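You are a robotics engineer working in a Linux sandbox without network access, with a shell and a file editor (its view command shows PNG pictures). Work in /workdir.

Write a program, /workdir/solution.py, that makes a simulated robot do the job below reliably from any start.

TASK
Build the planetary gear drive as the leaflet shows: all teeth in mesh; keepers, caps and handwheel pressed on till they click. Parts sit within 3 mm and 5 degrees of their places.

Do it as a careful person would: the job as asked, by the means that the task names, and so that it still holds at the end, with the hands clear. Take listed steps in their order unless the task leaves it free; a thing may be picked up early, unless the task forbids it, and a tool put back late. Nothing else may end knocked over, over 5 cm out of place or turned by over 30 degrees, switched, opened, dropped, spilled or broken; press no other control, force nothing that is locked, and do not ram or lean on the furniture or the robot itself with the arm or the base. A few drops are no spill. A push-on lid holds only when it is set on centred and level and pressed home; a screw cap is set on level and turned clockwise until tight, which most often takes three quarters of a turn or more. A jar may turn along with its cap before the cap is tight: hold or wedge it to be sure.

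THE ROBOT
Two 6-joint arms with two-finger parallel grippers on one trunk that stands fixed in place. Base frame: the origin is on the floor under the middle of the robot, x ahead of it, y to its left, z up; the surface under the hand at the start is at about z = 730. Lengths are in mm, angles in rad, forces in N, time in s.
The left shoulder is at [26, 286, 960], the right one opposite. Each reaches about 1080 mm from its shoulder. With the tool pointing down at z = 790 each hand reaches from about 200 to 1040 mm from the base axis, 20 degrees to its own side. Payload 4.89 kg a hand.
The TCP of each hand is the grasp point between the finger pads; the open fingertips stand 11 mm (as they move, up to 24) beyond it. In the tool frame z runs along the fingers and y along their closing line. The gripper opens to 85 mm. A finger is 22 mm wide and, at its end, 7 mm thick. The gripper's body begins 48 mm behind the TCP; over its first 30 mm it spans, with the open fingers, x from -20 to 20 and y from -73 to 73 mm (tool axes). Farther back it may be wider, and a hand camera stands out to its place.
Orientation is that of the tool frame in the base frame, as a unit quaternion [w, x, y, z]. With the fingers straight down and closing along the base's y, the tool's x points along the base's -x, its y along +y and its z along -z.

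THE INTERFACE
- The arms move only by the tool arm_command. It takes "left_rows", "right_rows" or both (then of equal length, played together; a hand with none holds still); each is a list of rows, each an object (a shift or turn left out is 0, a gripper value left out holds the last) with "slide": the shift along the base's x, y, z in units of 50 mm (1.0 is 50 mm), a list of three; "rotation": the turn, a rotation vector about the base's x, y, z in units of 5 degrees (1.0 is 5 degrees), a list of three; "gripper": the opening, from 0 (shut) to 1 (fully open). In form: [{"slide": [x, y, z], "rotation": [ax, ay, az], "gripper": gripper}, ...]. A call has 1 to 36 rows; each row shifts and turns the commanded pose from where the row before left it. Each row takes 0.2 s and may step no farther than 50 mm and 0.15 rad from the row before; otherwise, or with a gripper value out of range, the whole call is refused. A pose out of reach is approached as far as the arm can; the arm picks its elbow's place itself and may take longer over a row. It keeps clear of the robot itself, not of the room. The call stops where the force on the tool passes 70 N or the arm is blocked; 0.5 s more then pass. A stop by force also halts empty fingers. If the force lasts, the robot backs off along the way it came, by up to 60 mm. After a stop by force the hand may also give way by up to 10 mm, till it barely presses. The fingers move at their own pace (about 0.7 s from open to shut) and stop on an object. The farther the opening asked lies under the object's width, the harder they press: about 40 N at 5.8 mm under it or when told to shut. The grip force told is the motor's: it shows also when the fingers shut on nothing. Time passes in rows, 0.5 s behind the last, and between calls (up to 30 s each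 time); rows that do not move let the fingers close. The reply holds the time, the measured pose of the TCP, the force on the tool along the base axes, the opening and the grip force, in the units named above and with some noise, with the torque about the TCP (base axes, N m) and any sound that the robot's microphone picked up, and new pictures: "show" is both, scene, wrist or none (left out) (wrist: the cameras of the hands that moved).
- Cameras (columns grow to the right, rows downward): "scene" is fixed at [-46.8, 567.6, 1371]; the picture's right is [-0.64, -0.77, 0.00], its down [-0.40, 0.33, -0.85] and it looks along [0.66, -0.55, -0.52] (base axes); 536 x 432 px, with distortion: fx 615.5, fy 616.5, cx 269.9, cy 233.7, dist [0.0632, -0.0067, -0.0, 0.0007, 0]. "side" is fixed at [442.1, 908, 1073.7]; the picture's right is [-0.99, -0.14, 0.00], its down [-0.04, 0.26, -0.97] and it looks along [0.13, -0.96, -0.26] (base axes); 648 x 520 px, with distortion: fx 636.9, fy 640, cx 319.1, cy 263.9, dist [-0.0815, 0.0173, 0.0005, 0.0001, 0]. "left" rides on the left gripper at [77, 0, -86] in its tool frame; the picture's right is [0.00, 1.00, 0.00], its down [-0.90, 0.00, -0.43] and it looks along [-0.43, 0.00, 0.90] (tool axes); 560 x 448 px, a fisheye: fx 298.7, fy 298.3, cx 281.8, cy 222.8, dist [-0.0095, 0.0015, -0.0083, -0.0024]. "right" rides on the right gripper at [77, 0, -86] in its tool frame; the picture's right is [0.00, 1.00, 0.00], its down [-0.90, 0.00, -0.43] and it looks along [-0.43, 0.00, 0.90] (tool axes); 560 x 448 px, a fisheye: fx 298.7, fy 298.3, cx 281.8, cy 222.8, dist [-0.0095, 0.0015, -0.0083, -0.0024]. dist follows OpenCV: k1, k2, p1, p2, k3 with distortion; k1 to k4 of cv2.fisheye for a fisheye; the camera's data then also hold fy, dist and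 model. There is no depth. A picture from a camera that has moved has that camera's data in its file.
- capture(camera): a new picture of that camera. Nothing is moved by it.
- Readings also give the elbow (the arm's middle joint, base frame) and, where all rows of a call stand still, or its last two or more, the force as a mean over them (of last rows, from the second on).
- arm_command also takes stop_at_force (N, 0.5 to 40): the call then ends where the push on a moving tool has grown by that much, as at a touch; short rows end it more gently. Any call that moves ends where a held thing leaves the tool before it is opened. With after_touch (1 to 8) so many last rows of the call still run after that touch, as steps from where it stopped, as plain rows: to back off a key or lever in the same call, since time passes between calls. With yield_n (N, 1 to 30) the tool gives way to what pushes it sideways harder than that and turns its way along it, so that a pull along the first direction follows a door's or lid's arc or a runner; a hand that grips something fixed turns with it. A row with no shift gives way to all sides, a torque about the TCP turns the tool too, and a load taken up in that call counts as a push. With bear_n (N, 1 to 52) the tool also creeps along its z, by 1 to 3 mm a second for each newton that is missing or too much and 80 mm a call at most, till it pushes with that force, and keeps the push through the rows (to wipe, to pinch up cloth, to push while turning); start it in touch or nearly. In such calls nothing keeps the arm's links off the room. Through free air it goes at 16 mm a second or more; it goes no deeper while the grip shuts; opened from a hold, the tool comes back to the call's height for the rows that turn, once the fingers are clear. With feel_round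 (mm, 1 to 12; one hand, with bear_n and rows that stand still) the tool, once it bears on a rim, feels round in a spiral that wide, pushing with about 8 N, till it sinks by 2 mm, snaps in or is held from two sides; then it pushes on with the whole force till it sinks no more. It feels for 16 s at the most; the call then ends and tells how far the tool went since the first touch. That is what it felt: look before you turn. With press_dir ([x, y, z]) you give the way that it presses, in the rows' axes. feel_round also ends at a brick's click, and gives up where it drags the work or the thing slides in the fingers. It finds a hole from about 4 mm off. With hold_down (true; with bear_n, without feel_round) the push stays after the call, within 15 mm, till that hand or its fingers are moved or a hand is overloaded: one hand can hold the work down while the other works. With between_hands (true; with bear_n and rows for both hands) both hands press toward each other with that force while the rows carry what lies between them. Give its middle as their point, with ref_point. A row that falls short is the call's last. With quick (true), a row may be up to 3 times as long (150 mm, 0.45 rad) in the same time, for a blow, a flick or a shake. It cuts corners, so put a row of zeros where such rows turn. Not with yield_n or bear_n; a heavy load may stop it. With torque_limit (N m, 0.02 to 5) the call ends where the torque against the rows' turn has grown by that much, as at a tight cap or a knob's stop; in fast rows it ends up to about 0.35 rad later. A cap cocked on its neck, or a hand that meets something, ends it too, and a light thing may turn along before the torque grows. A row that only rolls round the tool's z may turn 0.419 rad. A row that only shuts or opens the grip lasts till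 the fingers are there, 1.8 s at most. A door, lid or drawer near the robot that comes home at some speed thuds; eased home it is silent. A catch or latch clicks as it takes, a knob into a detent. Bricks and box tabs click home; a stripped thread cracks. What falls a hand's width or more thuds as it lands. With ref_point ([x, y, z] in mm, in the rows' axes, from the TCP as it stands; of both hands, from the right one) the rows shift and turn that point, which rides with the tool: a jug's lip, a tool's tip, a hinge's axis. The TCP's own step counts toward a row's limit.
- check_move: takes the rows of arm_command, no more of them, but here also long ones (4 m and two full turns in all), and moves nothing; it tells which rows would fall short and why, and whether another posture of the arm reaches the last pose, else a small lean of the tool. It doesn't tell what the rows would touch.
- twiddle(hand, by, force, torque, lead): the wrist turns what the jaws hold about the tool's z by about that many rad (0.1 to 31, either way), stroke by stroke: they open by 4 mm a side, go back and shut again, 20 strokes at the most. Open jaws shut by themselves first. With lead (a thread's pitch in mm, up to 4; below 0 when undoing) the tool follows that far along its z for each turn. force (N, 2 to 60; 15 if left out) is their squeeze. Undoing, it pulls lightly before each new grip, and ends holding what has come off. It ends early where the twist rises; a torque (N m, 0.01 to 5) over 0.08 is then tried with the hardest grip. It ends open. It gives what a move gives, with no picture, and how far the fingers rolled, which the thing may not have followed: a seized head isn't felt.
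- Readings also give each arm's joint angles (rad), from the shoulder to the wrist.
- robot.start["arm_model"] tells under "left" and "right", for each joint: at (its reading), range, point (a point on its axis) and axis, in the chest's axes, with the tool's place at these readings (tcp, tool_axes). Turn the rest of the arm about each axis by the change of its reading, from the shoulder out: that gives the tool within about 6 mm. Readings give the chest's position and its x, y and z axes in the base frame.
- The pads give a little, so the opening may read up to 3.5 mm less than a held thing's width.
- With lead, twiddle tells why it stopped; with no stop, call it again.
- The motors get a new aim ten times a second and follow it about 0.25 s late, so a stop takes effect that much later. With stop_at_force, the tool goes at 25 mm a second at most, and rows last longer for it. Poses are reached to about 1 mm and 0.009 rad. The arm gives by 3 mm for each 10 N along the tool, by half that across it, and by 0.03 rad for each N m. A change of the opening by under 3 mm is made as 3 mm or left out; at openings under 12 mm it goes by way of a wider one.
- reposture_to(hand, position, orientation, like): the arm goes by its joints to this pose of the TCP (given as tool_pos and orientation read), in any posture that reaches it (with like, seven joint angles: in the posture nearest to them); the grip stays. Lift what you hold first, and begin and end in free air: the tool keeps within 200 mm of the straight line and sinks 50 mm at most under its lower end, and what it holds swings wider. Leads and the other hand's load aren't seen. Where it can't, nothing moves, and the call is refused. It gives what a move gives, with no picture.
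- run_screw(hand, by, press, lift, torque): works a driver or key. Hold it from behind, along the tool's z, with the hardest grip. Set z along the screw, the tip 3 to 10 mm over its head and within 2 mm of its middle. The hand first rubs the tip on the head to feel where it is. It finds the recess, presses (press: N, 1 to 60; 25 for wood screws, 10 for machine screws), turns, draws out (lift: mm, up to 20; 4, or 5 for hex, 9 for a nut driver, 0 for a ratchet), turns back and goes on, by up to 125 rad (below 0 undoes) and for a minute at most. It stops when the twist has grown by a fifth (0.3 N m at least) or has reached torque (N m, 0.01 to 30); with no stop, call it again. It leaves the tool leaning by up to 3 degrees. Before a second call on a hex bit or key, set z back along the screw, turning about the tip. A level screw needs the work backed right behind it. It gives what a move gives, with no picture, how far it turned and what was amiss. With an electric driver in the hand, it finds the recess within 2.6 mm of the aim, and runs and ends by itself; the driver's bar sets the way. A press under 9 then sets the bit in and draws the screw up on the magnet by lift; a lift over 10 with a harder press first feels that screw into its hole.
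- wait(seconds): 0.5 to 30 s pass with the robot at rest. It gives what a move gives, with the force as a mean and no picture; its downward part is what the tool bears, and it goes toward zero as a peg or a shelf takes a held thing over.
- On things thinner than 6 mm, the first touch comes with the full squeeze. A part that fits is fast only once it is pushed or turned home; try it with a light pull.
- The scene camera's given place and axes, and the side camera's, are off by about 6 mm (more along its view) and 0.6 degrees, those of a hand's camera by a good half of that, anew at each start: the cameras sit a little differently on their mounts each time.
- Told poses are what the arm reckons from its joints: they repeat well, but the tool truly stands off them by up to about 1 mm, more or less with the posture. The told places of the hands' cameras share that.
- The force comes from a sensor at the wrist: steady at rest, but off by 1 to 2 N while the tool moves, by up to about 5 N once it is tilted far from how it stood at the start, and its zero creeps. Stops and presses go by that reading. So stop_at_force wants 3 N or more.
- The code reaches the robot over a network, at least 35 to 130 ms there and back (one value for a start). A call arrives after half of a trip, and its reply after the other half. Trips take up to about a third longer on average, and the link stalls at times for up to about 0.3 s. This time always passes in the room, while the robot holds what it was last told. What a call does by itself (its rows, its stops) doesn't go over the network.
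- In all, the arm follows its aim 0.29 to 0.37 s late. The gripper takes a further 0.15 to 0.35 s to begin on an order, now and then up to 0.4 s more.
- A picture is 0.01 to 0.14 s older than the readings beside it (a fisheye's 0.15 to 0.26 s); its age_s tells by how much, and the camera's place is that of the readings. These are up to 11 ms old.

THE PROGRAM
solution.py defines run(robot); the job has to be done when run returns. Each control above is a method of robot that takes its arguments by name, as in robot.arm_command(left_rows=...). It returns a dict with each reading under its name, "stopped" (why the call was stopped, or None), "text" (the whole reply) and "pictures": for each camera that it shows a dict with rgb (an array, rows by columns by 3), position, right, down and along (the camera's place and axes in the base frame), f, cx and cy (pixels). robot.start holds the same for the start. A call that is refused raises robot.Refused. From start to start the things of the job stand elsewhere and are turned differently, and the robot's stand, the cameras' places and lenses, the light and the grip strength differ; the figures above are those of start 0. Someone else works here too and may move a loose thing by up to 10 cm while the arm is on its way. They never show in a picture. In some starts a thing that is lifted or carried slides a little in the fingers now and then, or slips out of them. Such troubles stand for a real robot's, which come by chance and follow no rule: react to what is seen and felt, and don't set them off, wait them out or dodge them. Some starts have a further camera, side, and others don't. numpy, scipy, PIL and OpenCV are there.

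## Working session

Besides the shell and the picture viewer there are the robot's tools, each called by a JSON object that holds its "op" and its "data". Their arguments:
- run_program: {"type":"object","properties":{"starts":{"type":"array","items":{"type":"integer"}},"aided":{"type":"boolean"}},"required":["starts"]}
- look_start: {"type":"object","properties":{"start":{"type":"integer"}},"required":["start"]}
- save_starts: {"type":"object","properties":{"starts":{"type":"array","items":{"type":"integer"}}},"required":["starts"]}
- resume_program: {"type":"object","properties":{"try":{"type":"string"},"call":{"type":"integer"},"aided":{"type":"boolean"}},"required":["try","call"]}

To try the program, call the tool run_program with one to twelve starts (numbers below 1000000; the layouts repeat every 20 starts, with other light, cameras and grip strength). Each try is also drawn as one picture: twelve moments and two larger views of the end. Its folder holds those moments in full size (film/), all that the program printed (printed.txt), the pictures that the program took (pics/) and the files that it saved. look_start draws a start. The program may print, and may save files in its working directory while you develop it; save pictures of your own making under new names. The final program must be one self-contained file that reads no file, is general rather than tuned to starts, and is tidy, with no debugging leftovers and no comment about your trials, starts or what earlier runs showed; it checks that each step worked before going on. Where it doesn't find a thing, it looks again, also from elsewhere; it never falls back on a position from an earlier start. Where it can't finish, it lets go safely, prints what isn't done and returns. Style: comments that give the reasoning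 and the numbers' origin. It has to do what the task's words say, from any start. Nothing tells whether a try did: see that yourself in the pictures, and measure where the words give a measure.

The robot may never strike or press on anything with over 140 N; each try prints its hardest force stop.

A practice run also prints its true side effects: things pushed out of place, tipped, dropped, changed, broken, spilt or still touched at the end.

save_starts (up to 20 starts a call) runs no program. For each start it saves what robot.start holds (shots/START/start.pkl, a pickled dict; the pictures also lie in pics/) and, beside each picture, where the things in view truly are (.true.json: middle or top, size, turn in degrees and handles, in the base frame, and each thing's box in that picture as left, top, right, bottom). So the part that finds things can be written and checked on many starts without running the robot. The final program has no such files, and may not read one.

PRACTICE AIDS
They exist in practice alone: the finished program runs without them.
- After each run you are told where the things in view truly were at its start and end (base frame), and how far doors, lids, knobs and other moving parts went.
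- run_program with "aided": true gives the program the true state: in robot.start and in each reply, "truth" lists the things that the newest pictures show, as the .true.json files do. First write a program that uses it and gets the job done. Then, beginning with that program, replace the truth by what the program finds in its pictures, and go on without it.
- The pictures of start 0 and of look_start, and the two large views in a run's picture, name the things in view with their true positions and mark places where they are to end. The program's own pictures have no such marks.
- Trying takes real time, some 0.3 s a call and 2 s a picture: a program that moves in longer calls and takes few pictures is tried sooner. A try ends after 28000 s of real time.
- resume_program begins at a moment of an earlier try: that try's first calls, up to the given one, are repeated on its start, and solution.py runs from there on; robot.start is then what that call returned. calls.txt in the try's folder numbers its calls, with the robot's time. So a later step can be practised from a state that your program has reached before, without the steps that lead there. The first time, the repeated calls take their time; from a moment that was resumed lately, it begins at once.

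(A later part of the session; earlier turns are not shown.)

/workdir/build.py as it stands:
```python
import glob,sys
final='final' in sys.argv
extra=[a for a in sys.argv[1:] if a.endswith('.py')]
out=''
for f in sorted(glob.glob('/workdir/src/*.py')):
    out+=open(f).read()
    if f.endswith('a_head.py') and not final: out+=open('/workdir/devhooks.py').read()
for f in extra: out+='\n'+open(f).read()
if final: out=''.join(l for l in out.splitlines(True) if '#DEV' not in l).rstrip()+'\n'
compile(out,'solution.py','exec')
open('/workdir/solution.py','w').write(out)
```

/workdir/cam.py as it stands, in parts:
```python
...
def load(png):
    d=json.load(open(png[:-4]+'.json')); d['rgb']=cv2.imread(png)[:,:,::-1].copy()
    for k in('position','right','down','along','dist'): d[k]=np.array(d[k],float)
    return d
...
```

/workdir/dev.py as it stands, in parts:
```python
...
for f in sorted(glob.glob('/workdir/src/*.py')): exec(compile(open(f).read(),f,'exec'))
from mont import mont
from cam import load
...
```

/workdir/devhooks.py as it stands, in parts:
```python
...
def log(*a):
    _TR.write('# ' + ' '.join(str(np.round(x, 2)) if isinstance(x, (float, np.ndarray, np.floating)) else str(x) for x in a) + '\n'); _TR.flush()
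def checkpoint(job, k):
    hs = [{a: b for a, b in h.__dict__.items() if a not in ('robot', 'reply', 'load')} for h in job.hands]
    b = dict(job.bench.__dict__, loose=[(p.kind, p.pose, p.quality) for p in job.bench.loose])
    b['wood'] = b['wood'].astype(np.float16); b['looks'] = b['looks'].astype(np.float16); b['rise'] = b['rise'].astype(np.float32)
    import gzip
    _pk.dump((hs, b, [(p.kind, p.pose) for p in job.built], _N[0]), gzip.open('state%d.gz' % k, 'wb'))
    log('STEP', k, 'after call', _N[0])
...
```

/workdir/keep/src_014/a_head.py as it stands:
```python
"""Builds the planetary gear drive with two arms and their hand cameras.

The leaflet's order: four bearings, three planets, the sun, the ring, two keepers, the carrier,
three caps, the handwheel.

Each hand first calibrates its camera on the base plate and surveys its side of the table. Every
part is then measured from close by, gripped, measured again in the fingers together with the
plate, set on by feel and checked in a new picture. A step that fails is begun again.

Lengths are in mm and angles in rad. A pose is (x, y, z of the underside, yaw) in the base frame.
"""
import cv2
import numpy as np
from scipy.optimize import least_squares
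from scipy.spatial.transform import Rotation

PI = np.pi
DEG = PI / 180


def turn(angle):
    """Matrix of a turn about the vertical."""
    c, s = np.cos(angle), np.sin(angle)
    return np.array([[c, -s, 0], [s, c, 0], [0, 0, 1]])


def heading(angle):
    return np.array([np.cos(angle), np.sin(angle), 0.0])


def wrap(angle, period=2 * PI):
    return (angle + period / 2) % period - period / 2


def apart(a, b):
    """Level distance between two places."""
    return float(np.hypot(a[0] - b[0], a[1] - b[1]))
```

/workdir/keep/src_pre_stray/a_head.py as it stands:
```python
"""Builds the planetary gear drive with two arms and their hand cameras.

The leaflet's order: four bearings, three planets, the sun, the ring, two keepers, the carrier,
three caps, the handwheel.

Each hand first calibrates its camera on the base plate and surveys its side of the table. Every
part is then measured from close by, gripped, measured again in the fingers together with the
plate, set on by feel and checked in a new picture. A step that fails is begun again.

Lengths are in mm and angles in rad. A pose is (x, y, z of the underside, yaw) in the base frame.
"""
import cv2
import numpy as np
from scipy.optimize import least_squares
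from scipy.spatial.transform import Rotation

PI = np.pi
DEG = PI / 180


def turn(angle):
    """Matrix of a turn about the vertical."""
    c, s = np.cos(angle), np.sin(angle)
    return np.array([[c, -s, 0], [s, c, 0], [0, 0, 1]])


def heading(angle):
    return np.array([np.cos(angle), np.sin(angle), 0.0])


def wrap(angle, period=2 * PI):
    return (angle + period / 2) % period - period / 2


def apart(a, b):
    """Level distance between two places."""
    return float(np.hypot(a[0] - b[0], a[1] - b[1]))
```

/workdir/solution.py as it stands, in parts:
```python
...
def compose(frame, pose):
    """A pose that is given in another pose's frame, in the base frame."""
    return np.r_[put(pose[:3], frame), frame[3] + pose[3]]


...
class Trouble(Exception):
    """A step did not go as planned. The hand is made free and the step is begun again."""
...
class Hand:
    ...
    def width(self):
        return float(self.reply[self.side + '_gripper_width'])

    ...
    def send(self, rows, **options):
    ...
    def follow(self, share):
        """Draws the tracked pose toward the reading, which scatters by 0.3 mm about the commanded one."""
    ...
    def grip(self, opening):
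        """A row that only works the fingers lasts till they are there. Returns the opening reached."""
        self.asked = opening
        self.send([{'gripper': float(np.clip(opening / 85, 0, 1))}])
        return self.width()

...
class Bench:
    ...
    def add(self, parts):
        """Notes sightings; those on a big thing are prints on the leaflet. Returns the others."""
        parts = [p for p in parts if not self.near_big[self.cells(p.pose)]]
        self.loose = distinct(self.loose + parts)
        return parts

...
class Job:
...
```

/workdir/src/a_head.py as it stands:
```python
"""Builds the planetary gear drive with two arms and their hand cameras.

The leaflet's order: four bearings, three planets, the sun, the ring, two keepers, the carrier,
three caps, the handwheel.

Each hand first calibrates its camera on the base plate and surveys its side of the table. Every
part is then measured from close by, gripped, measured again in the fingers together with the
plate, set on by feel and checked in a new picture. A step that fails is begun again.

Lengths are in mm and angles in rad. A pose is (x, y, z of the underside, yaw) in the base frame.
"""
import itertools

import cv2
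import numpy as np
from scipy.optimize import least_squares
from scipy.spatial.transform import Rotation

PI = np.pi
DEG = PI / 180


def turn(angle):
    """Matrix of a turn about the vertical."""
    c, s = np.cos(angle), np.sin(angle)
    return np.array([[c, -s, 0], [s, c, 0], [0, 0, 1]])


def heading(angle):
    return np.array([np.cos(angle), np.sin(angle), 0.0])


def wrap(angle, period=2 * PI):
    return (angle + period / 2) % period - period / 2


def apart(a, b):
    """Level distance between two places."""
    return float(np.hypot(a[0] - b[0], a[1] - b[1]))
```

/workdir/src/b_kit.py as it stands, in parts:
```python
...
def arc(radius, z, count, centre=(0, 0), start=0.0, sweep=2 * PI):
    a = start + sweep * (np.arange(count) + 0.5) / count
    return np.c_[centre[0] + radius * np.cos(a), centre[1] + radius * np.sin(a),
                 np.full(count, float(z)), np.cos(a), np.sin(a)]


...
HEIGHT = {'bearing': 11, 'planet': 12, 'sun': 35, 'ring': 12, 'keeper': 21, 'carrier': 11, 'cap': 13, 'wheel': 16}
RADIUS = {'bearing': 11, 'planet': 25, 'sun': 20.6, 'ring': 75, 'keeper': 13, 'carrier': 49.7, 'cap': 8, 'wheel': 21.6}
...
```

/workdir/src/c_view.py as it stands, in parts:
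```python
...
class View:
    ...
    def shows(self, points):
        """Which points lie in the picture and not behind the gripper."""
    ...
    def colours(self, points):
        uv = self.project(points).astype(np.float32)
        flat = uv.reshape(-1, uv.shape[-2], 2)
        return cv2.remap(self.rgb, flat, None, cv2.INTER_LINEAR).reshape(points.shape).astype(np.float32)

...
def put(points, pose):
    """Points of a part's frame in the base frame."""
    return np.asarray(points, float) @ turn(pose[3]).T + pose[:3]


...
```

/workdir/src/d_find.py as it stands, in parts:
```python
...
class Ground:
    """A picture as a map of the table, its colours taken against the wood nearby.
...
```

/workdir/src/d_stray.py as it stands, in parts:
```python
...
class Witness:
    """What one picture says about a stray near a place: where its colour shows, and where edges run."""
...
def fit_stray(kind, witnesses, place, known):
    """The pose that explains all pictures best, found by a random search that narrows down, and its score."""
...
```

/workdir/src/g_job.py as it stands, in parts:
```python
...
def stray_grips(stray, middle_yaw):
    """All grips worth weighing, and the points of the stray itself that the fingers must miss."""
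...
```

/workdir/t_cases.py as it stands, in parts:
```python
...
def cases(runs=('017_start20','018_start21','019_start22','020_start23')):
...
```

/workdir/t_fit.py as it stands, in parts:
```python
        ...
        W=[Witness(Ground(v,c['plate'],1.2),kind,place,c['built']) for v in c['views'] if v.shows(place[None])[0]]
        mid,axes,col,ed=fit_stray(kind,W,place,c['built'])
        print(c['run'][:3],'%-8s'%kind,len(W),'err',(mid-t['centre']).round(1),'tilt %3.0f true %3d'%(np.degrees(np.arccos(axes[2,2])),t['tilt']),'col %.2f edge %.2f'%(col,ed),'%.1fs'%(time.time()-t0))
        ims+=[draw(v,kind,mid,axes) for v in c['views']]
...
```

```bash
cd /workdir && python3 - <<'E'
s=open('devhooks.py').read()
s=s.replace("    b['wood'] =","    del b['points']\n    b['wood'] =")
open('devhooks.py','w').write(s)
E
cat > t_fake.py <<'E'
_set_on = Job.set_on
_done = set()
def _fake(self, hand, place, side):
    """Development only: lets go of the part on the way, once for each chosen step."""
    k = len(self.built)
    if k in _done or k not in DROP_STEPS:
        return _set_on(self, hand, place, side)
    _done.add(k)
    rng = np.random.default_rng(int(hand.pos[0] * 10) + k)
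    goal = compose(hand.plate, place.pose)
    way = np.r_[goal[:2] - hand.load.pose[:2] - hand.pos[:2], 0]; n = max(int(np.ceil(np.linalg.norm(way) / 40)), 1)
    at = int(rng.integers(max(n - 3, 0), n + 1)) if rng.random() < ON_PLATE else int(rng.integers(0, max(n - 3, 1)))
    rows = [{'slide': (way / n / 50).tolist()} for _ in range(min(n, at + 3))] + [{'slide': [0, 0, 0]}] * 3
    rows[at] = dict(rows[at], gripper=min((hand.width() + 14) / 85, 1))
    hand.send(rows); hand.send([{'slide': [0, 0, 0]}] * 3); hand.follow(1)
    hand.grip(hand.asked)
    log('FAKE DROP', place.kind, at, n)
    raise Trouble('fake drop')
Job.set_on = _fake
E
echo "DROP_STEPS=range(16); ON_PLATE=0.6" > t_cfg.py; python3 build.py t_fake.py t_cfg.py; python3 -m pyflakes solution.py 2>&1 | head; python3 - <<'E'
import re
s=open('/workdir/t_fit.py').read()
s=s.replace("mid,axes,col,ed=fit_stray(kind,W,place,c['built'])","st,sc=fit_stray(kind,W,place,c['built']); mid,axes,col,ed=st.middle,st.axes,sc,0; G,own=stray_grips(st,0.0); ed=len(G)")
open('/workdir/t_fit.py','w').write(s)
s=open('/workdir/dev.py').read()
s=s.replace("from mont import mont","def log(*a): pass\nfrom mont import mont")
open('/workdir/dev.py','w').write(s)
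E
python3 t_fit.py cap keeper ring carrier
```

```text
python3.13: No module named pyflakes
017 cap      4 err [ 0.5  0.7 -0.1] tilt 179 true 180 col 1.26 edge 1440.00 3.0s
017 cap      4 err [1.3 0.6 0. ] tilt   4 true   0 col 1.08 edge 720.00 2.8s
017 cap      4 err [1.3 0.2 0.7] tilt 115 true  69 col 1.17 edge 288.00 2.9s
017 keeper   4 err [-0.3  0.9  0.5] tilt   2 true   0 col 1.13 edge 720.00 4.4s
017 keeper   2 err [-0.5  0.4  0.9] tilt  66 true  65 col 0.62 edge 336.00 2.1s
018 keeper   4 err [-0.8  0.8  0.1] tilt  73 true  71 col 0.72 edge 288.00 4.2s
018 cap      4 err [0.7 0.4 0.3] tilt   5 true   0 col 1.10 edge 720.00 2.8s
018 cap      4 err [-0.7 -0.5  1.1] tilt   9 true   0 col 1.14 edge 720.00 2.9s
018 carrier  4 err [ 0.3 10.1  0.4] tilt  16 true  17 col 0.90 edge 72.00 8.6s
018 ring     2 err [ 0.4  0.6 -0.1] tilt  15 true  14 col 1.18 edge 1440.00 1.5s
019 keeper   3 err [-1.  -0.5  0.2] tilt 133 true 134 col 0.96 edge 384.00 3.2s
019 keeper   4 err [-0.8 -0.6  0.5] tilt 178 true 180 col 0.98 edge 1440.00 4.2s
019 cap      4 err [ 0.  -0.2  1. ] tilt  63 true 120 col 0.92 edge 288.00 2.7s
019 cap      4 err [-0.6  0.   0.8] tilt 105 true 101 col 1.03 edge 288.00 2.8s
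019 cap      4 err [-1.1 -0.1  2.2] tilt  79 true  90 col 0.81 edge 288.00 2.6s
019 carrier  4 err [-0.7 -9.8  1.1] tilt   3 true   4 col 1.12 edge 72.00 6.8s
020 cap      4 err [-0.3  0.6  1. ] tilt  93 true  90 col 1.05 edge 288.00 1.6s
020 cap      4 err [0.7 0.2 0.2] tilt 178 true 180 col 1.41 edge 1440.00 1.6s
```

```bash
cd /workdir && cat > t_hole.py <<'E'
from t_cases import *
def hole(views,st,z):
    out=[]
    bore=SOLID[st.kind][0][4]; R=RADIUS[st.kind]
    inner=st.put(np.vstack([arc(r*bore,z,8)[:,:3] for r in (0.2,0.55)])); outer=st.put(arc((bore+R)/2,z,16)[:,:3])
    for v in views:
        s=(v.at-st.middle); f=s@st.axes[:,2]/np.linalg.norm(s)*(1 if z>1 else -1)
        if f>0.15 and v.shows(outer).all():
            a,b=(np.median(np.log(v.colours(p)+8),0) for p in (inner,outer))
            out.append((round(f,2),round(float(np.abs(a-b).mean()),2)))
    return [(float(a),b) for a,b in out]
rng=np.random.default_rng(1)
for c in cases():
    t=c['truth']; kind=c['kind']; place=np.array(t['centre'])+np.r_[rng.normal(0,4,2),0]
    if kind not in('cap','wheel'): continue
    W=[Witness(Ground(v,c['plate'],1.2),kind,place,c['built']) for v in c['views'] if v.shows(place[None])[0]]
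    st,sc=fit_stray(kind,W,place,c['built'])
    print(kind,'tilt %3.0f true %3d'%(np.degrees(np.arccos(st.axes[2,2])),t['tilt']),'top',hole(c['views'],st,HEIGHT[kind]),'bottom',hole(c['views'],st,0))
E
python3 t_hole.py
```

```text
cap tilt 179 true 180 top [] bottom [(0.96, 0.73), (0.7, 1.26), (0.82, 1.04), (0.91, 1.28)]
cap tilt   4 true   0 top [(0.75, 0.07), (0.93, 0.07), (0.81, 0.02)] bottom []
cap tilt 115 true  69 top [] bottom [(0.47, 0.16), (0.72, 0.18), (0.85, 0.16)]
cap tilt   5 true   0 top [(0.95, 0.01), (0.86, 0.02), (0.88, 0.07), (0.68, 0.03)] bottom []
cap tilt   9 true   0 top [(0.98, 0.04), (0.79, 0.13), (0.74, 0.13), (0.77, 0.03)] bottom []
wheel tilt  24 true  26 top [(0.81, 0.01), (0.91, 0.02), (0.5, 0.0), (0.36, 0.03)] bottom []
cap tilt  63 true 120 top [(0.58, 0.54), (0.9, 0.56), (0.3, 0.21)] bottom []
cap tilt 105 true 101 top [(0.41, 0.59)] bottom [(0.21, 0.6)]
cap tilt  79 true  90 top [(0.58, 0.51), (0.29, 0.55)] bottom [(0.18, 0.32)]
wheel tilt  15 true  16 top [(0.89, 0.02), (0.68, 0.03), (0.5, 0.02), (0.62, 0.01)] bottom []
cap tilt  93 true  90 top [(0.2, 0.07), (0.48, 0.08), (0.6, 0.1)] bottom []
cap tilt 178 true 180 top [] bottom [(0.96, 0.56), (0.79, 1.36), (0.92, 1.65), (0.8, 2.44)]
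wheel tilt  32 true  32 top [(0.75, 0.03), (0.26, 0.01), (0.6, 0.02), (0.98, 0.01)] bottom []
```

{"op": "run_program", "data": {"starts": [0,1], "aided": true}}

```text
start 0: the program ran to its end; ended at 3933 s after 1907 calls; force stops 0; side effects: none; picture: runs/021_start0/film.png
truly, at the start (base frame, mm): ball bearing middle [614.0, 181.0, 735.0], turned 120.0 degrees; ball bearing middle [763.0, -57.0, 735.0], turned -80.0 degrees; ball bearing middle [479.0, 103.0, 735.0], turned -42.0 degrees; ball bearing middle [447.0, -228.0, 735.0], turned -120.0 degrees; planet gear middle [588.0, -167.0, 736.0], turned 30.0 degrees; planet gear middle [793.0, 72.0, 736.0], turned 77.0 degrees; planet gear middle [716.0, 351.0, 736.0], turned 88.0 degrees; sun gear middle [503.0, 266.0, 747.0], turned 26.0 degrees; ring gear middle [743.0, 213.0, 736.0], turned -100.0 degrees; planet carrier middle [719.0, -325.0, 735.0], turned -111.0 degrees; pin cap middle [515.0, 40.0, 736.0], turned -169.0 degrees; pin cap middle [473.0, 12.0, 736.0], turned -160.0 degrees; pin cap middle [766.0, -233.0, 736.0], turned 82.0 degrees; ribbed handwheel middle [752.0, -168.0, 738.0], turned -95.0 degrees; ring keeper middle [620.0, -332.0, 740.0], turned -124.0 degrees; ring keeper middle [815.0, -217.0, 740.0], turned 174.0 degrees
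truly, at the end (base frame, mm): ball bearing middle [666.0, 10.0, 743.0], turned 119.0 degrees; ball bearing middle [605.0, 45.0, 743.0], turned -138.0 degrees; ball bearing middle [626.0, 10.0, 743.0], turned -152.0 degrees; ball bearing middle [245.0, 254.0, 741.0], turned 131.0 degrees; planet gear middle [588.0, -167.0, 736.0], turned 30.0 degrees; planet gear middle [793.0, 72.0, 736.0], turned 77.0 degrees; planet gear middle [716.0, 351.0, 736.0], turned 88.0 degrees; sun gear middle [503.0, 266.0, 747.0], turned 26.0 degrees; ring gear middle [743.0, 213.0, 736.0], turned -100.0 degrees; planet carrier middle [719.0, -325.0, 735.0], turned -111.0 degrees; pin cap middle [515.0, 40.0, 736.0], turned -169.0 degrees; pin cap middle [472.0, 21.0, 736.0], turned -165.0 degrees; pin cap middle [766.0, -233.0, 736.0], turned 82.0 degrees; ribbed handwheel middle [752.0, -168.0, 738.0], turned -95.0 degrees; ring keeper middle [620.0, -332.0, 740.0], turned -124.0 degrees; ring keeper middle [815.0, -217.0, 740.0], turned 174.0 degrees
Step 1: fake drop.
Step 2: fake drop.
Step 2: the fingers closed to 13 mm on the bearing.
Step 2: the fingers closed to 14 mm on the bearing.
Step 2: the fingers closed to 14 mm on the bearing.
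Step 2: the fingers closed to 13 mm on the bearing.
Step 2: the fingers closed to 13 mm on the bearing.
Step 3: fake drop.
Step 4: the fingers closed to 12 mm on the bearing.
Stopped: no bearing was found. Not fitted: bearing, planet, planet, planet, sun, ring, keeper, keeper, carrier, cap, cap, cap, wheel.

start 1: the program ran to its end; ended at 1821 s after 1023 calls; force stops 0; side effects: none; picture: runs/021_start1/film.png
truly, at the start (base frame, mm): ball bearing middle [513.0, -186.0, 735.0], turned -128.0 degrees; ball bearing middle [664.0, -240.0, 735.0], turned 57.0 degrees; ball bearing middle [474.0, -284.0, 735.0], turned -63.0 degrees; ball bearing middle [410.0, -217.0, 735.0], turned 85.0 degrees; planet gear middle [294.0, 194.0, 736.0], turned -163.0 degrees; planet gear middle [333.0, 102.0, 736.0], turned 97.0 degrees; planet gear middle [510.0, 167.0, 736.0], turned 71.0 degrees; sun gear middle [656.0, 159.0, 747.0], turned -122.0 degrees; ring gear middle [691.0, 322.0, 736.0], turned -101.0 degrees; planet carrier middle [729.0, -58.0, 735.0], turned 179.0 degrees; pin cap middle [536.0, -269.0, 736.0], turned 118.0 degrees; pin cap middle [803.0, -250.0, 736.0], turned -54.0 degrees; pin cap middle [415.0, 112.0, 736.0], turned -138.0 degrees; ribbed handwheel middle [601.0, -151.0, 738.0], turned -119.0 degrees; ring keeper middle [594.0, -280.0, 740.0], turned 64.0 degrees; ring keeper middle [447.0, -17.0, 740.0], turned -142.0 degrees
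truly, at the end (base frame, mm): ball bearing middle [616.0, 10.0, 743.0], turned -49.0 degrees; ball bearing middle [555.0, -25.0, 743.0], turned -164.0 degrees; ball bearing middle [576.0, 10.0, 743.0], turned -112.0 degrees; ball bearing middle [555.0, 45.0, 743.0], turned 136.0 degrees; planet gear middle [556.0, 45.0, 744.0], turned 96.0 degrees; planet gear middle [555.0, -25.0, 744.0], turned -72.0 degrees; planet gear middle [616.0, 9.0, 744.0], turned 0.0 degrees; sun gear middle [576.0, 10.0, 755.0], turned 60.0 degrees; ring gear middle [575.0, 10.0, 744.0], turned -129.0 degrees; planet carrier middle [729.0, -58.0, 735.0], turned 179.0 degrees; pin cap middle [536.0, -269.0, 736.0], turned 118.0 degrees; pin cap middle [803.0, -250.0, 736.0], turned -54.0 degrees; pin cap middle [415.0, 112.0, 736.0], turned -138.0 degrees; ribbed handwheel middle [601.0, -151.0, 738.0], turned -119.0 degrees; ring keeper middle [575.0, 93.0, 749.0], turned 134.0 degrees; ring keeper middle [661.0, -335.0, 740.0], turned 41.0 degrees
Step 1: fake drop.
Step 2: fake drop.
Step 3: fake drop.
Step 4: fake drop.
Step 5: fake drop.
Step 6: fake drop.
Step 7: fake drop.
Step 8: fake drop.
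Step 9: fake drop.
Step 9: the ring slid in the fingers.
Step 10: fake drop.
Step 11: fake drop.
Step 11: the right arm: stopped in row 9 (right hand): the held thing left the tool; the commanded pose is now the measured one.
Step 11: the right arm: stopped in row 6 (right hand): the arm was blocked (forearm on something outside); the commanded pose is now the measured one.
Step 11: the right arm: stopped in row 6 (right hand): the arm was blocked (forearm on something outside); the commanded pose is now the measured one.
Step 11: the right arm: stopped in row 5 (right hand): the arm was blocked; the commanded pose is now the measured one.
Step 11: the right arm: stopped in row 5 (right hand): the arm was blocked; the commanded pose is now the measured one.
Step 11: the right arm: stopped in row 5 (right hand): the arm was blocked; the commanded pose is now the measured one.
Step 11: the right arm: stopped in row 5 (right hand): the arm was blocked (forearm on something outside); the commanded pose is now the measured one.
Step 11: the right arm: stopped in row 5 (right hand): the arm was blocked; the commanded pose is now the measured one.
Step 11: the right arm: stopped in row 5 (right hand): the arm was blocked; the commanded pose is now the measured one.
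Stopped: the keeper could not be fitted. Not fitted: keeper, carrier, cap, cap, cap, wheel.
```

```bash
cd /workdir && cat > st.sh <<'E'
#!/bin/bash
# st.sh RUN : the stray story
grep -E "^# (STEP|FAKE|TROUBLE|stray|set down|spot|blobs|NOT AT)" runs/$1/trace.txt | sed -n "/STEP ${2:-0} /,/STEP ${3:-99} /p" | sed 's/  */ /g' | cut -c3-${4:-170}
E
chmod +x st.sh; ./st.sh 021_start1 | grep -v "TROUBLE fake" | head -90
```

```text
STEP 0 after call 62
FAKE DROP bearing 1 8
blobs [ 452.41 -231.28] [([498.0, -214.0], 1.0), ([535.0, -269.0], 0.33), ([579.0, -81.0], 0.25)]
stray bearing [ 498.86 -212.33 735.51] axis [-0.05 0.02 1. ] [0.65 0.41]
STEP 1 after call 103
FAKE DROP bearing 4 6
blobs [529.27 -78. ] [([594.0, -38.0], 1.0), ([797.0, -158.0], 0.53), ([539.0, 125.0], 0.45), ([481.0, -5.0], 0.38), ([838.0, -169.0], 0.37), ([854.0, -173.0], 0.35), (
stray bearing [591.79 -38.46 743.48] axis [-0.04 -0. 1. ] [0.78 0.43]
stray grip [591.79 -38.46 763.67] [10.77 0. -2.29] 22 6.0 cost 0.32 room 8.14 1.68
spot [ 480. -160. 730.] 36.27
set down [ 480.02 -159.84 735.48] [ 0.2 -0.2 1.1]
blobs [ 440.02 -159.84] [([479.0, -162.0], 1.0), ([537.0, -270.0], 0.29)]
stray bearing [ 480.93 -161.11 735.39] axis [-0.05 0.06 1. ] [0.65 0.41]
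STEP 2 after call 169
FAKE DROP bearing 6 8
blobs [466.46 -42.53] [([542.0, 18.0], 1.0), ([536.0, -272.0], 0.34), ([414.0, 112.0], 0.34), ([488.0, 0.0], 0.29)]
stray bearing [540.14 17.41 743.81] axis [ 0.04 -0.01 -1. ] [0.77 0.46]
stray grip [540.14 17.41 764.01] [26.39 0. -1.68] 22 6.0 cost 0.39 room 4.49 1.61
spot [ 460. -160. 730.] 36.11
set down [ 460.22 -159.85 736.27] [0.2 0.1 0.9]
blobs [ 420.22 -159.85] [([460.0, -163.0], 1.0), ([537.0, -270.0], 0.32)]
stray bearing [ 460.74 -160.87 735.36] axis [-0.03 0.03 1. ] [0.64 0.42]
STEP 3 after call 234
FAKE DROP bearing 2 7
blobs [ 590.83 -175.21] [([615.0, -138.0], 1.0), ([510.0, -114.0], 0.61), ([799.0, -74.0], 0.59), ([481.0, -4.0], 0.56), ([799.0, -160.0], 0.56), ([480.0, 38.0], 0.49),
stray bearing [ 613.85 -139.91 751.56] axis [-0.04 0.03 1. ] [0.67 0.42]
stray grip [ 613.85 -139.91 770.75] [-40.94 0. -3.02] 22 6.0 cost 0.2 room 5.68 1.8
spot [ 680. -220. 730.] 37.92
set down [ 680.31 -220.02 735.59] [ 0.2 -0.1 1.4]
blobs [ 640.31 -220.02] [([681.0, -221.0], 1.0), ([802.0, -43.0], 0.76), ([802.0, -59.0], 0.76), ([802.0, -84.0], 0.76), ([802.0, -26.0], 0.74), ([802.0, 7.0], 0.73), (
stray bearing [ 681.41 -220.28 735.22] axis [-0.06 0.01 1. ] [0.64 0.38]
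STEP 4 after call 299
FAKE DROP planet 0 5
blobs [478.21 155.65] [([535.0, 134.0], 1.0)]
stray planet [534.91 134.87 735.95] axis [-0.03 -0.02 1. ] [0.76 0.44]
STEP 5 after call 341
FAKE DROP planet 6 8
blobs [428.04 94.83] [([517.0, 59.0], 1.0)]
stray planet [515.75 60.31 743.57] axis [-0.05 0. 1. ] [0.79 0.44]
stray grip [515.76 60.61 760.57] [-3.01 0. -2.64] 49.5 6.0 cost 0.33 room 20.38 1.67
spot [520. 200. 730.] 37.21
set down [520.19 200.12 736.5 ] [0.2 0.3 0.5]
blobs [480.19 200.12] [([521.0, 200.0], 0.93)]
stray planet [520.69 200.11 736.16] axis [-0.03 -0. 1. ] [0.79 0.45]
STEP 6 after call 406
FAKE DROP planet 6 7
blobs [428.37 24.16] [([517.0, -74.0], 0.9)]
stray planet [510.64 -61.53 766.19] axis [-0.89 0.44 -0.04] [0.63 0.08]
stray grip [517.38 -64.55 780.38] [-26.42 -27.49 60. ] 49.5 6.0 cost 0.25 room 7.17 1.75
spot [ 420. -140. 730.] 37.54
set down [ 420.16 -140.04 754.36] [-2.1 -2.6 9.9]
blobs [ 380.16 -140.04] [([417.0, -150.0], 0.68)]
stray planet [ 416.77 -146.78 736.25] axis [-0.03 -0. 1. ] [0.71 0.43]
NOT AT [ 416.77 -146.78 730. 2.08]
blobs [ 376.77 -146.78] [([415.0, -150.0], 0.6)]
stray planet [ 416.68 -146.87 736.36] axis [-0.04 0.02 1. ] [0.7 0.45]
NOT AT [ 416.68 -146.87 730. 1.57]
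blobs [ 376.68 -146.87] [([416.0, -150.0], 0.62)]
stray planet [ 416.84 -147.05 736.12] axis [-0.04 0.02 1. ] [0.69 0.43]
STEP 7 after call 496
FAKE DROP sun 5 5
blobs [582.8 97.86] [([540.0, 8.0], 0.9)]
stray sun [538.96 15.93 753.98] axis [-0.69 0.46 -0.56] [0.61 0.25]
stray grip [546.84 10.63 778.16] [136.54 0. 34.72] 40 6.0 cost 2.23 room 2.66 -0.23
spot [520. 200. 730.] 36.15
set down [520.57 200.11 751.14] [ 0.2 -0.4 -0.4]
blobs [480.57 200.11] [([494.0, 170.0], 0.93)]
stray sun [498.91 169.23 748.49] axis [ 0.74 -0.35 -0.58] [0.65 0.06]
stray grip [490.4 173.23 772.8 ] [-25.69 0. 35.12] 40 6.0 cost 1.61 room 50.0 0.39
spot [500. 200. 730.] 39.43
set down [499.97 200.09 754.81] [-0.2 -0.7 -0.7]
blobs [459.97 200.09] [([500.0, 188.0], 0.9)]
stray sun [499.43 182.1 746.94] axis [-0.02 -0.84 -0.54] [0.72 0.11]
stray grip [499.61 191.75 770.89] [-92.11 0. 32.98] 40 6.0 cost 1.94 room 50.0 0.06
spot [500. 200. 730.] 39.83
set down [500.2 200. 753.34] [ 0.5 -0.9 -0.5]
blobs [460.2 200. ] [([503.0, 185.0], 0.89)]
stray sun [503.56 179.35 746.57] axis [-0.03 -0.82 -0.58] [0.71 0.12]
stray grip [503.87 188.76 770.87] [-90.54 0. 35.12] 40 6.0 cost 1.97 room 50.0 0.03
spot [500. 200. 730.] 39.76
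set down [499.97 199.85 754.71] [ 0.1 -0.3 -0.2]
blobs [459.97 199.85] [([482.0, 122.0], 0.91)]
stray sun [484.77 130.31 747.23] axis [ 0.44 0.66 -0.61] [0.62 0.13]
stray grip [479.67 122.73 771.91] [55.43 0. 37.43] 40 6.0 cost 1.85 room 50.0 0.15
spot [480. 200. 730.] 38.45
set down [479.87 200.17 754.04] [-0.3 -0.6 -0.4]
blobs [439.87 200.17] [([469.0, 180.0], 0.91)]
stray sun [471.81 176.28 746.65] axis [ 0.11 -0.84 -0.54] [0.71 0.1 ]
stray grip [470.57 185.9 770.52] [-83.8 0. 32.5] 40 6.0 cost 1.92 room 50.0 0.08
spot [480. 200. 730.] 39.66
```

```bash
cd /workdir && ./st.sh 021_start0 1 2 | head -40
```

```text
STEP 1 after call 129
FAKE DROP bearing 9 9
TROUBLE fake drop
blobs [557.75 -63.83] [([515.0, 40.0], 0.51), ([853.0, 66.0], 0.35), ([853.0, -193.0], 0.34), ([868.0, 73.0], 0.31), ([722.0, 162.0], 0.3), ([868.0, -201.0], 0.3), ([85
stray bearing [512.58 40.27 740.55] axis [-0.99 -0.03 -0.11] [-0.17 0.08]
blobs [574.99 9.81] [([529.0, 50.0], 0.65), ([500.0, 47.0], 0.58), ([883.0, 139.0], 0.48), ([853.0, 119.0], 0.47), ([502.0, 30.0], 0.46), ([884.0, -128.0], 0.44), ([853
stray bearing [512.83 41.71 740.51] axis [-1. 0.01 -0.06] [-0.16 0.07]
stray bearing [512.06 41.61 740.85] axis [-0.98 0.04 -0.19] [-0.21 0.06]
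blobs [ 514.99 -100.19] [([472.0, 20.0], 0.42), ([516.0, 40.0], 0.42)]
stray bearing [473.42 18.57 735.51] axis [ 0.08 0.06 -1. ] [-0.23 0.07]
blobs [ 684.99 -100.19] [([857.0, 2.0], 0.62), ([595.0, 53.0], 0.55), ([857.0, -191.0], 0.52), ([780.0, -149.0], 0.44), ([580.0, 125.0], 0.4), ([616.0, -105.0], 0.39), 
stray bearing [604.11 43.07 765.09] axis [0.96 0.02 0.27] [-0.09 -0.09]
stray bearing [ 777.54 -158.46 740.6 ] axis [-0.99 -0.05 -0.12] [-0.3 -0.02]
blobs [514.99 119.81] [([515.0, 41.0], 0.37), ([472.0, 21.0], 0.3)]
blobs [684.99 119.81] [([606.0, 136.0], 0.76), ([859.0, 17.0], 0.65), ([856.0, 211.0], 0.64), ([877.0, 182.0], 0.48), ([617.0, 122.0], 0.45), ([998.0, 259.0], 0.44), ([
stray bearing [614.8 136.55 793.63] axis [-0.97 0. -0.25] [-0.13 -0.05]
blobs [ 354.99 -100.19] [([234.0, -301.0], 0.5), ([236.0, -318.0], 0.44), ([472.0, 21.0], 0.29), ([516.0, 40.0], 0.25)]
blobs [ 514.99 -320.19] [([396.0, -105.0], 0.4), ([768.0, -233.0], 0.3), ([631.0, -87.0], 0.26)]
stray bearing [ 408.09 -105.85 783.44] axis [ 0.96 -0.02 0.27] [-0.19 -0.09]
stray bearing [ 763.36 -231.46 740.11] axis [ 1. -0.08 0.02] [-0.2 0.03]
stray bearing [627.89 -77.85 740.94] axis [-0.99 0.01 -0.13] [-0.09 -0.05]
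blobs [ 684.99 -320.19] [([973.0, -195.0], 0.76), ([577.0, -127.0], 0.64), ([991.0, -196.0], 0.57), ([596.0, -213.0], 0.45), ([956.0, -196.0], 0.42), ([587.0, -113.0], 
stray bearing [ 596.53 -135.17 791.56] axis [ 0. -0.76 -0.65] [ 0.08 -0.08]
stray bearing [ 606.09 -208.92 784.81] axis [-0.95 -0.01 -0.32] [-0.2 -0.06]
blobs [354.99 119.81] [([235.0, -103.0], 0.87), ([236.0, -86.0], 0.78), ([236.0, -70.0], 0.43), ([473.0, 21.0], 0.27), ([516.0, 40.0], 0.26)]
blobs [ 354.99 -320.19] [([238.0, -526.0], 0.7), ([238.0, -543.0], 0.49), ([238.0, -509.0], 0.28)]
blobs [514.99 339.81] [([683.0, 449.0], 0.67), ([650.0, 570.0], 0.62), ([651.0, 449.0], 0.61), ([546.0, 468.0], 0.56), ([715.0, 448.0], 0.54), ([546.0, 568.0], 0.5), ([
blobs [684.99 339.81] [([996.0, 212.0], 0.82), ([973.0, 214.0], 0.76), ([657.0, 450.0], 0.65), ([723.0, 449.0], 0.64), ([845.0, 515.0], 0.58), ([799.0, 516.0], 0.54), (
blobs [354.99 339.81] [([648.0, 455.0], 0.61), ([664.0, 450.0], 0.54), ([664.0, 480.0], 0.35), ([646.0, 471.0], 0.3)]
blobs [ 574.99 -170.19] [([460.0, 35.0], 0.63), ([853.0, -191.0], 0.54), ([885.0, -196.0], 0.4), ([885.0, -34.0], 0.39), ([460.0, 51.0], 0.36), ([851.0, -50.0], 0.35), 
stray bearing [468.01 22.66 741.57] axis [-0.99 -0.01 -0.17] [-0.18 0.05]
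blobs [ 744.99 -170.19] [([1045.0, -106.0], 0.63), ([669.0, -115.0], 0.57), ([860.0, -192.0], 0.53), ([1012.0, -115.0], 0.49), ([1054.0, -306.0], 0.41), ([1054.0, -34.0
stray bearing [665.88 -97.88 740.64] axis [ 0.01 -0.99 -0.14] [-0.36 0.03]
blobs [574.99 189.81] [([856.0, 209.0], 0.71), ([886.0, 212.0], 0.68), ([884.0, 178.0], 0.68), ([854.0, 145.0], 0.51), ([851.0, 170.0], 0.49), ([874.0, 145.0], 0.45), (
blobs [744.99 189.81] [([1058.0, 163.0], 0.72), ([859.0, 212.0], 0.64), ([705.0, 157.0], 0.51), ([684.0, 178.0], 0.48), ([859.0, 154.0], 0.48), ([659.0, 267.0], 0.47), 
stray bearing [701.49 160.15 742.04] axis [-0.56 -0.7 -0.45] [-0.3 0.09]
stray bearing [682.41 182.22 741.97] axis [-0.77 -0.46 -0.44] [-0.29 0.07]
blobs [ 414.99 -170.19] [([471.0, 20.0], 0.32), ([516.0, 40.0], 0.29), ([628.0, -80.0], 0.26)]
blobs [ 574.99 -390.19] [([460.0, -595.0], 0.56), ([737.0, -595.0], 0.52)]
blobs [ 744.99 -390.19] [([675.0, -306.0], 0.75), ([630.0, -594.0], 0.56), ([663.0, -294.0], 0.55), ([907.0, -595.0], 0.52), ([860.0, -195.0], 0.5), ([907.0, -196.0], 0
```

```bash
cd /workdir && ls && wc -l src/*.py && cat build.py && cat st.sh tr.sh
```

```text
build.py
cal0.pkl
cal0.py
cam.py
dev.py
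devhooks.py
ed.py
fit0.py
kb.pkl
keep
ld6.py
mont.py
pics
plates.pkl
runs
shots
solution.py
src
st.sh
start0
t_cap.py
t_cap2.py
t_cases.py
t_cfg.py
t_det.py
t_det2.py
t_dr.py
t_drop.py
t_fake.py
t_fit.py
t_held.py
t_hole.py
t_kb.py
t_mos.py
t_pl.py
t_pl2.py
t_pl3.py
t_q.py
t_reach.py
t_res.py
t_res_at.py
t_rz.py
t_sits.py
t_sl.py
t_slip.py
t_survey.py
t_w.py
t_w2.py
tr.sh
v
   41 src/a_head.py
   80 src/b_kit.py
  234 src/c_view.py
  160 src/d_find.py
  164 src/d_stray.py
  205 src/e_hand.py
   70 src/f_bench.py
  575 src/g_job.py
 1529 total
import glob,sys
final='final' in sys.argv
extra=[a for a in sys.argv[1:] if a.endswith('.py')]
out=''
for f in sorted(glob.glob('/workdir/src/*.py')):
    out+=open(f).read()
    if f.endswith('a_head.py') and not final: out+=open('/workdir/devhooks.py').read()
for f in extra: out+='\n'+open(f).read()
if final: out=''.join(l for l in out.splitlines(True) if '#DEV' not in l).rstrip()+'\n'
compile(out,'solution.py','exec')
open('/workdir/solution.py','w').write(out)
#!/bin/bash
# st.sh RUN : the stray story
grep -E "^# (STEP|FAKE|TROUBLE|stray|set down|spot|blobs|NOT AT)" runs/$1/trace.txt | sed -n "/STEP ${2:-0} /,/STEP ${3:-99} /p" | sed 's/  */ /g' | cut -c3-${4:-170}
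#!/bin/bash
# tr.sh RUN [from-step]
sed -n "/STEP ${2:-0} /,\$p" runs/$1/trace.txt | grep -E "^#|stopped|bear_n|heard|reach" | sed 's/stopped in row.*as far along as the tool got/STOP/' | cut -c1-${3:-260}
```

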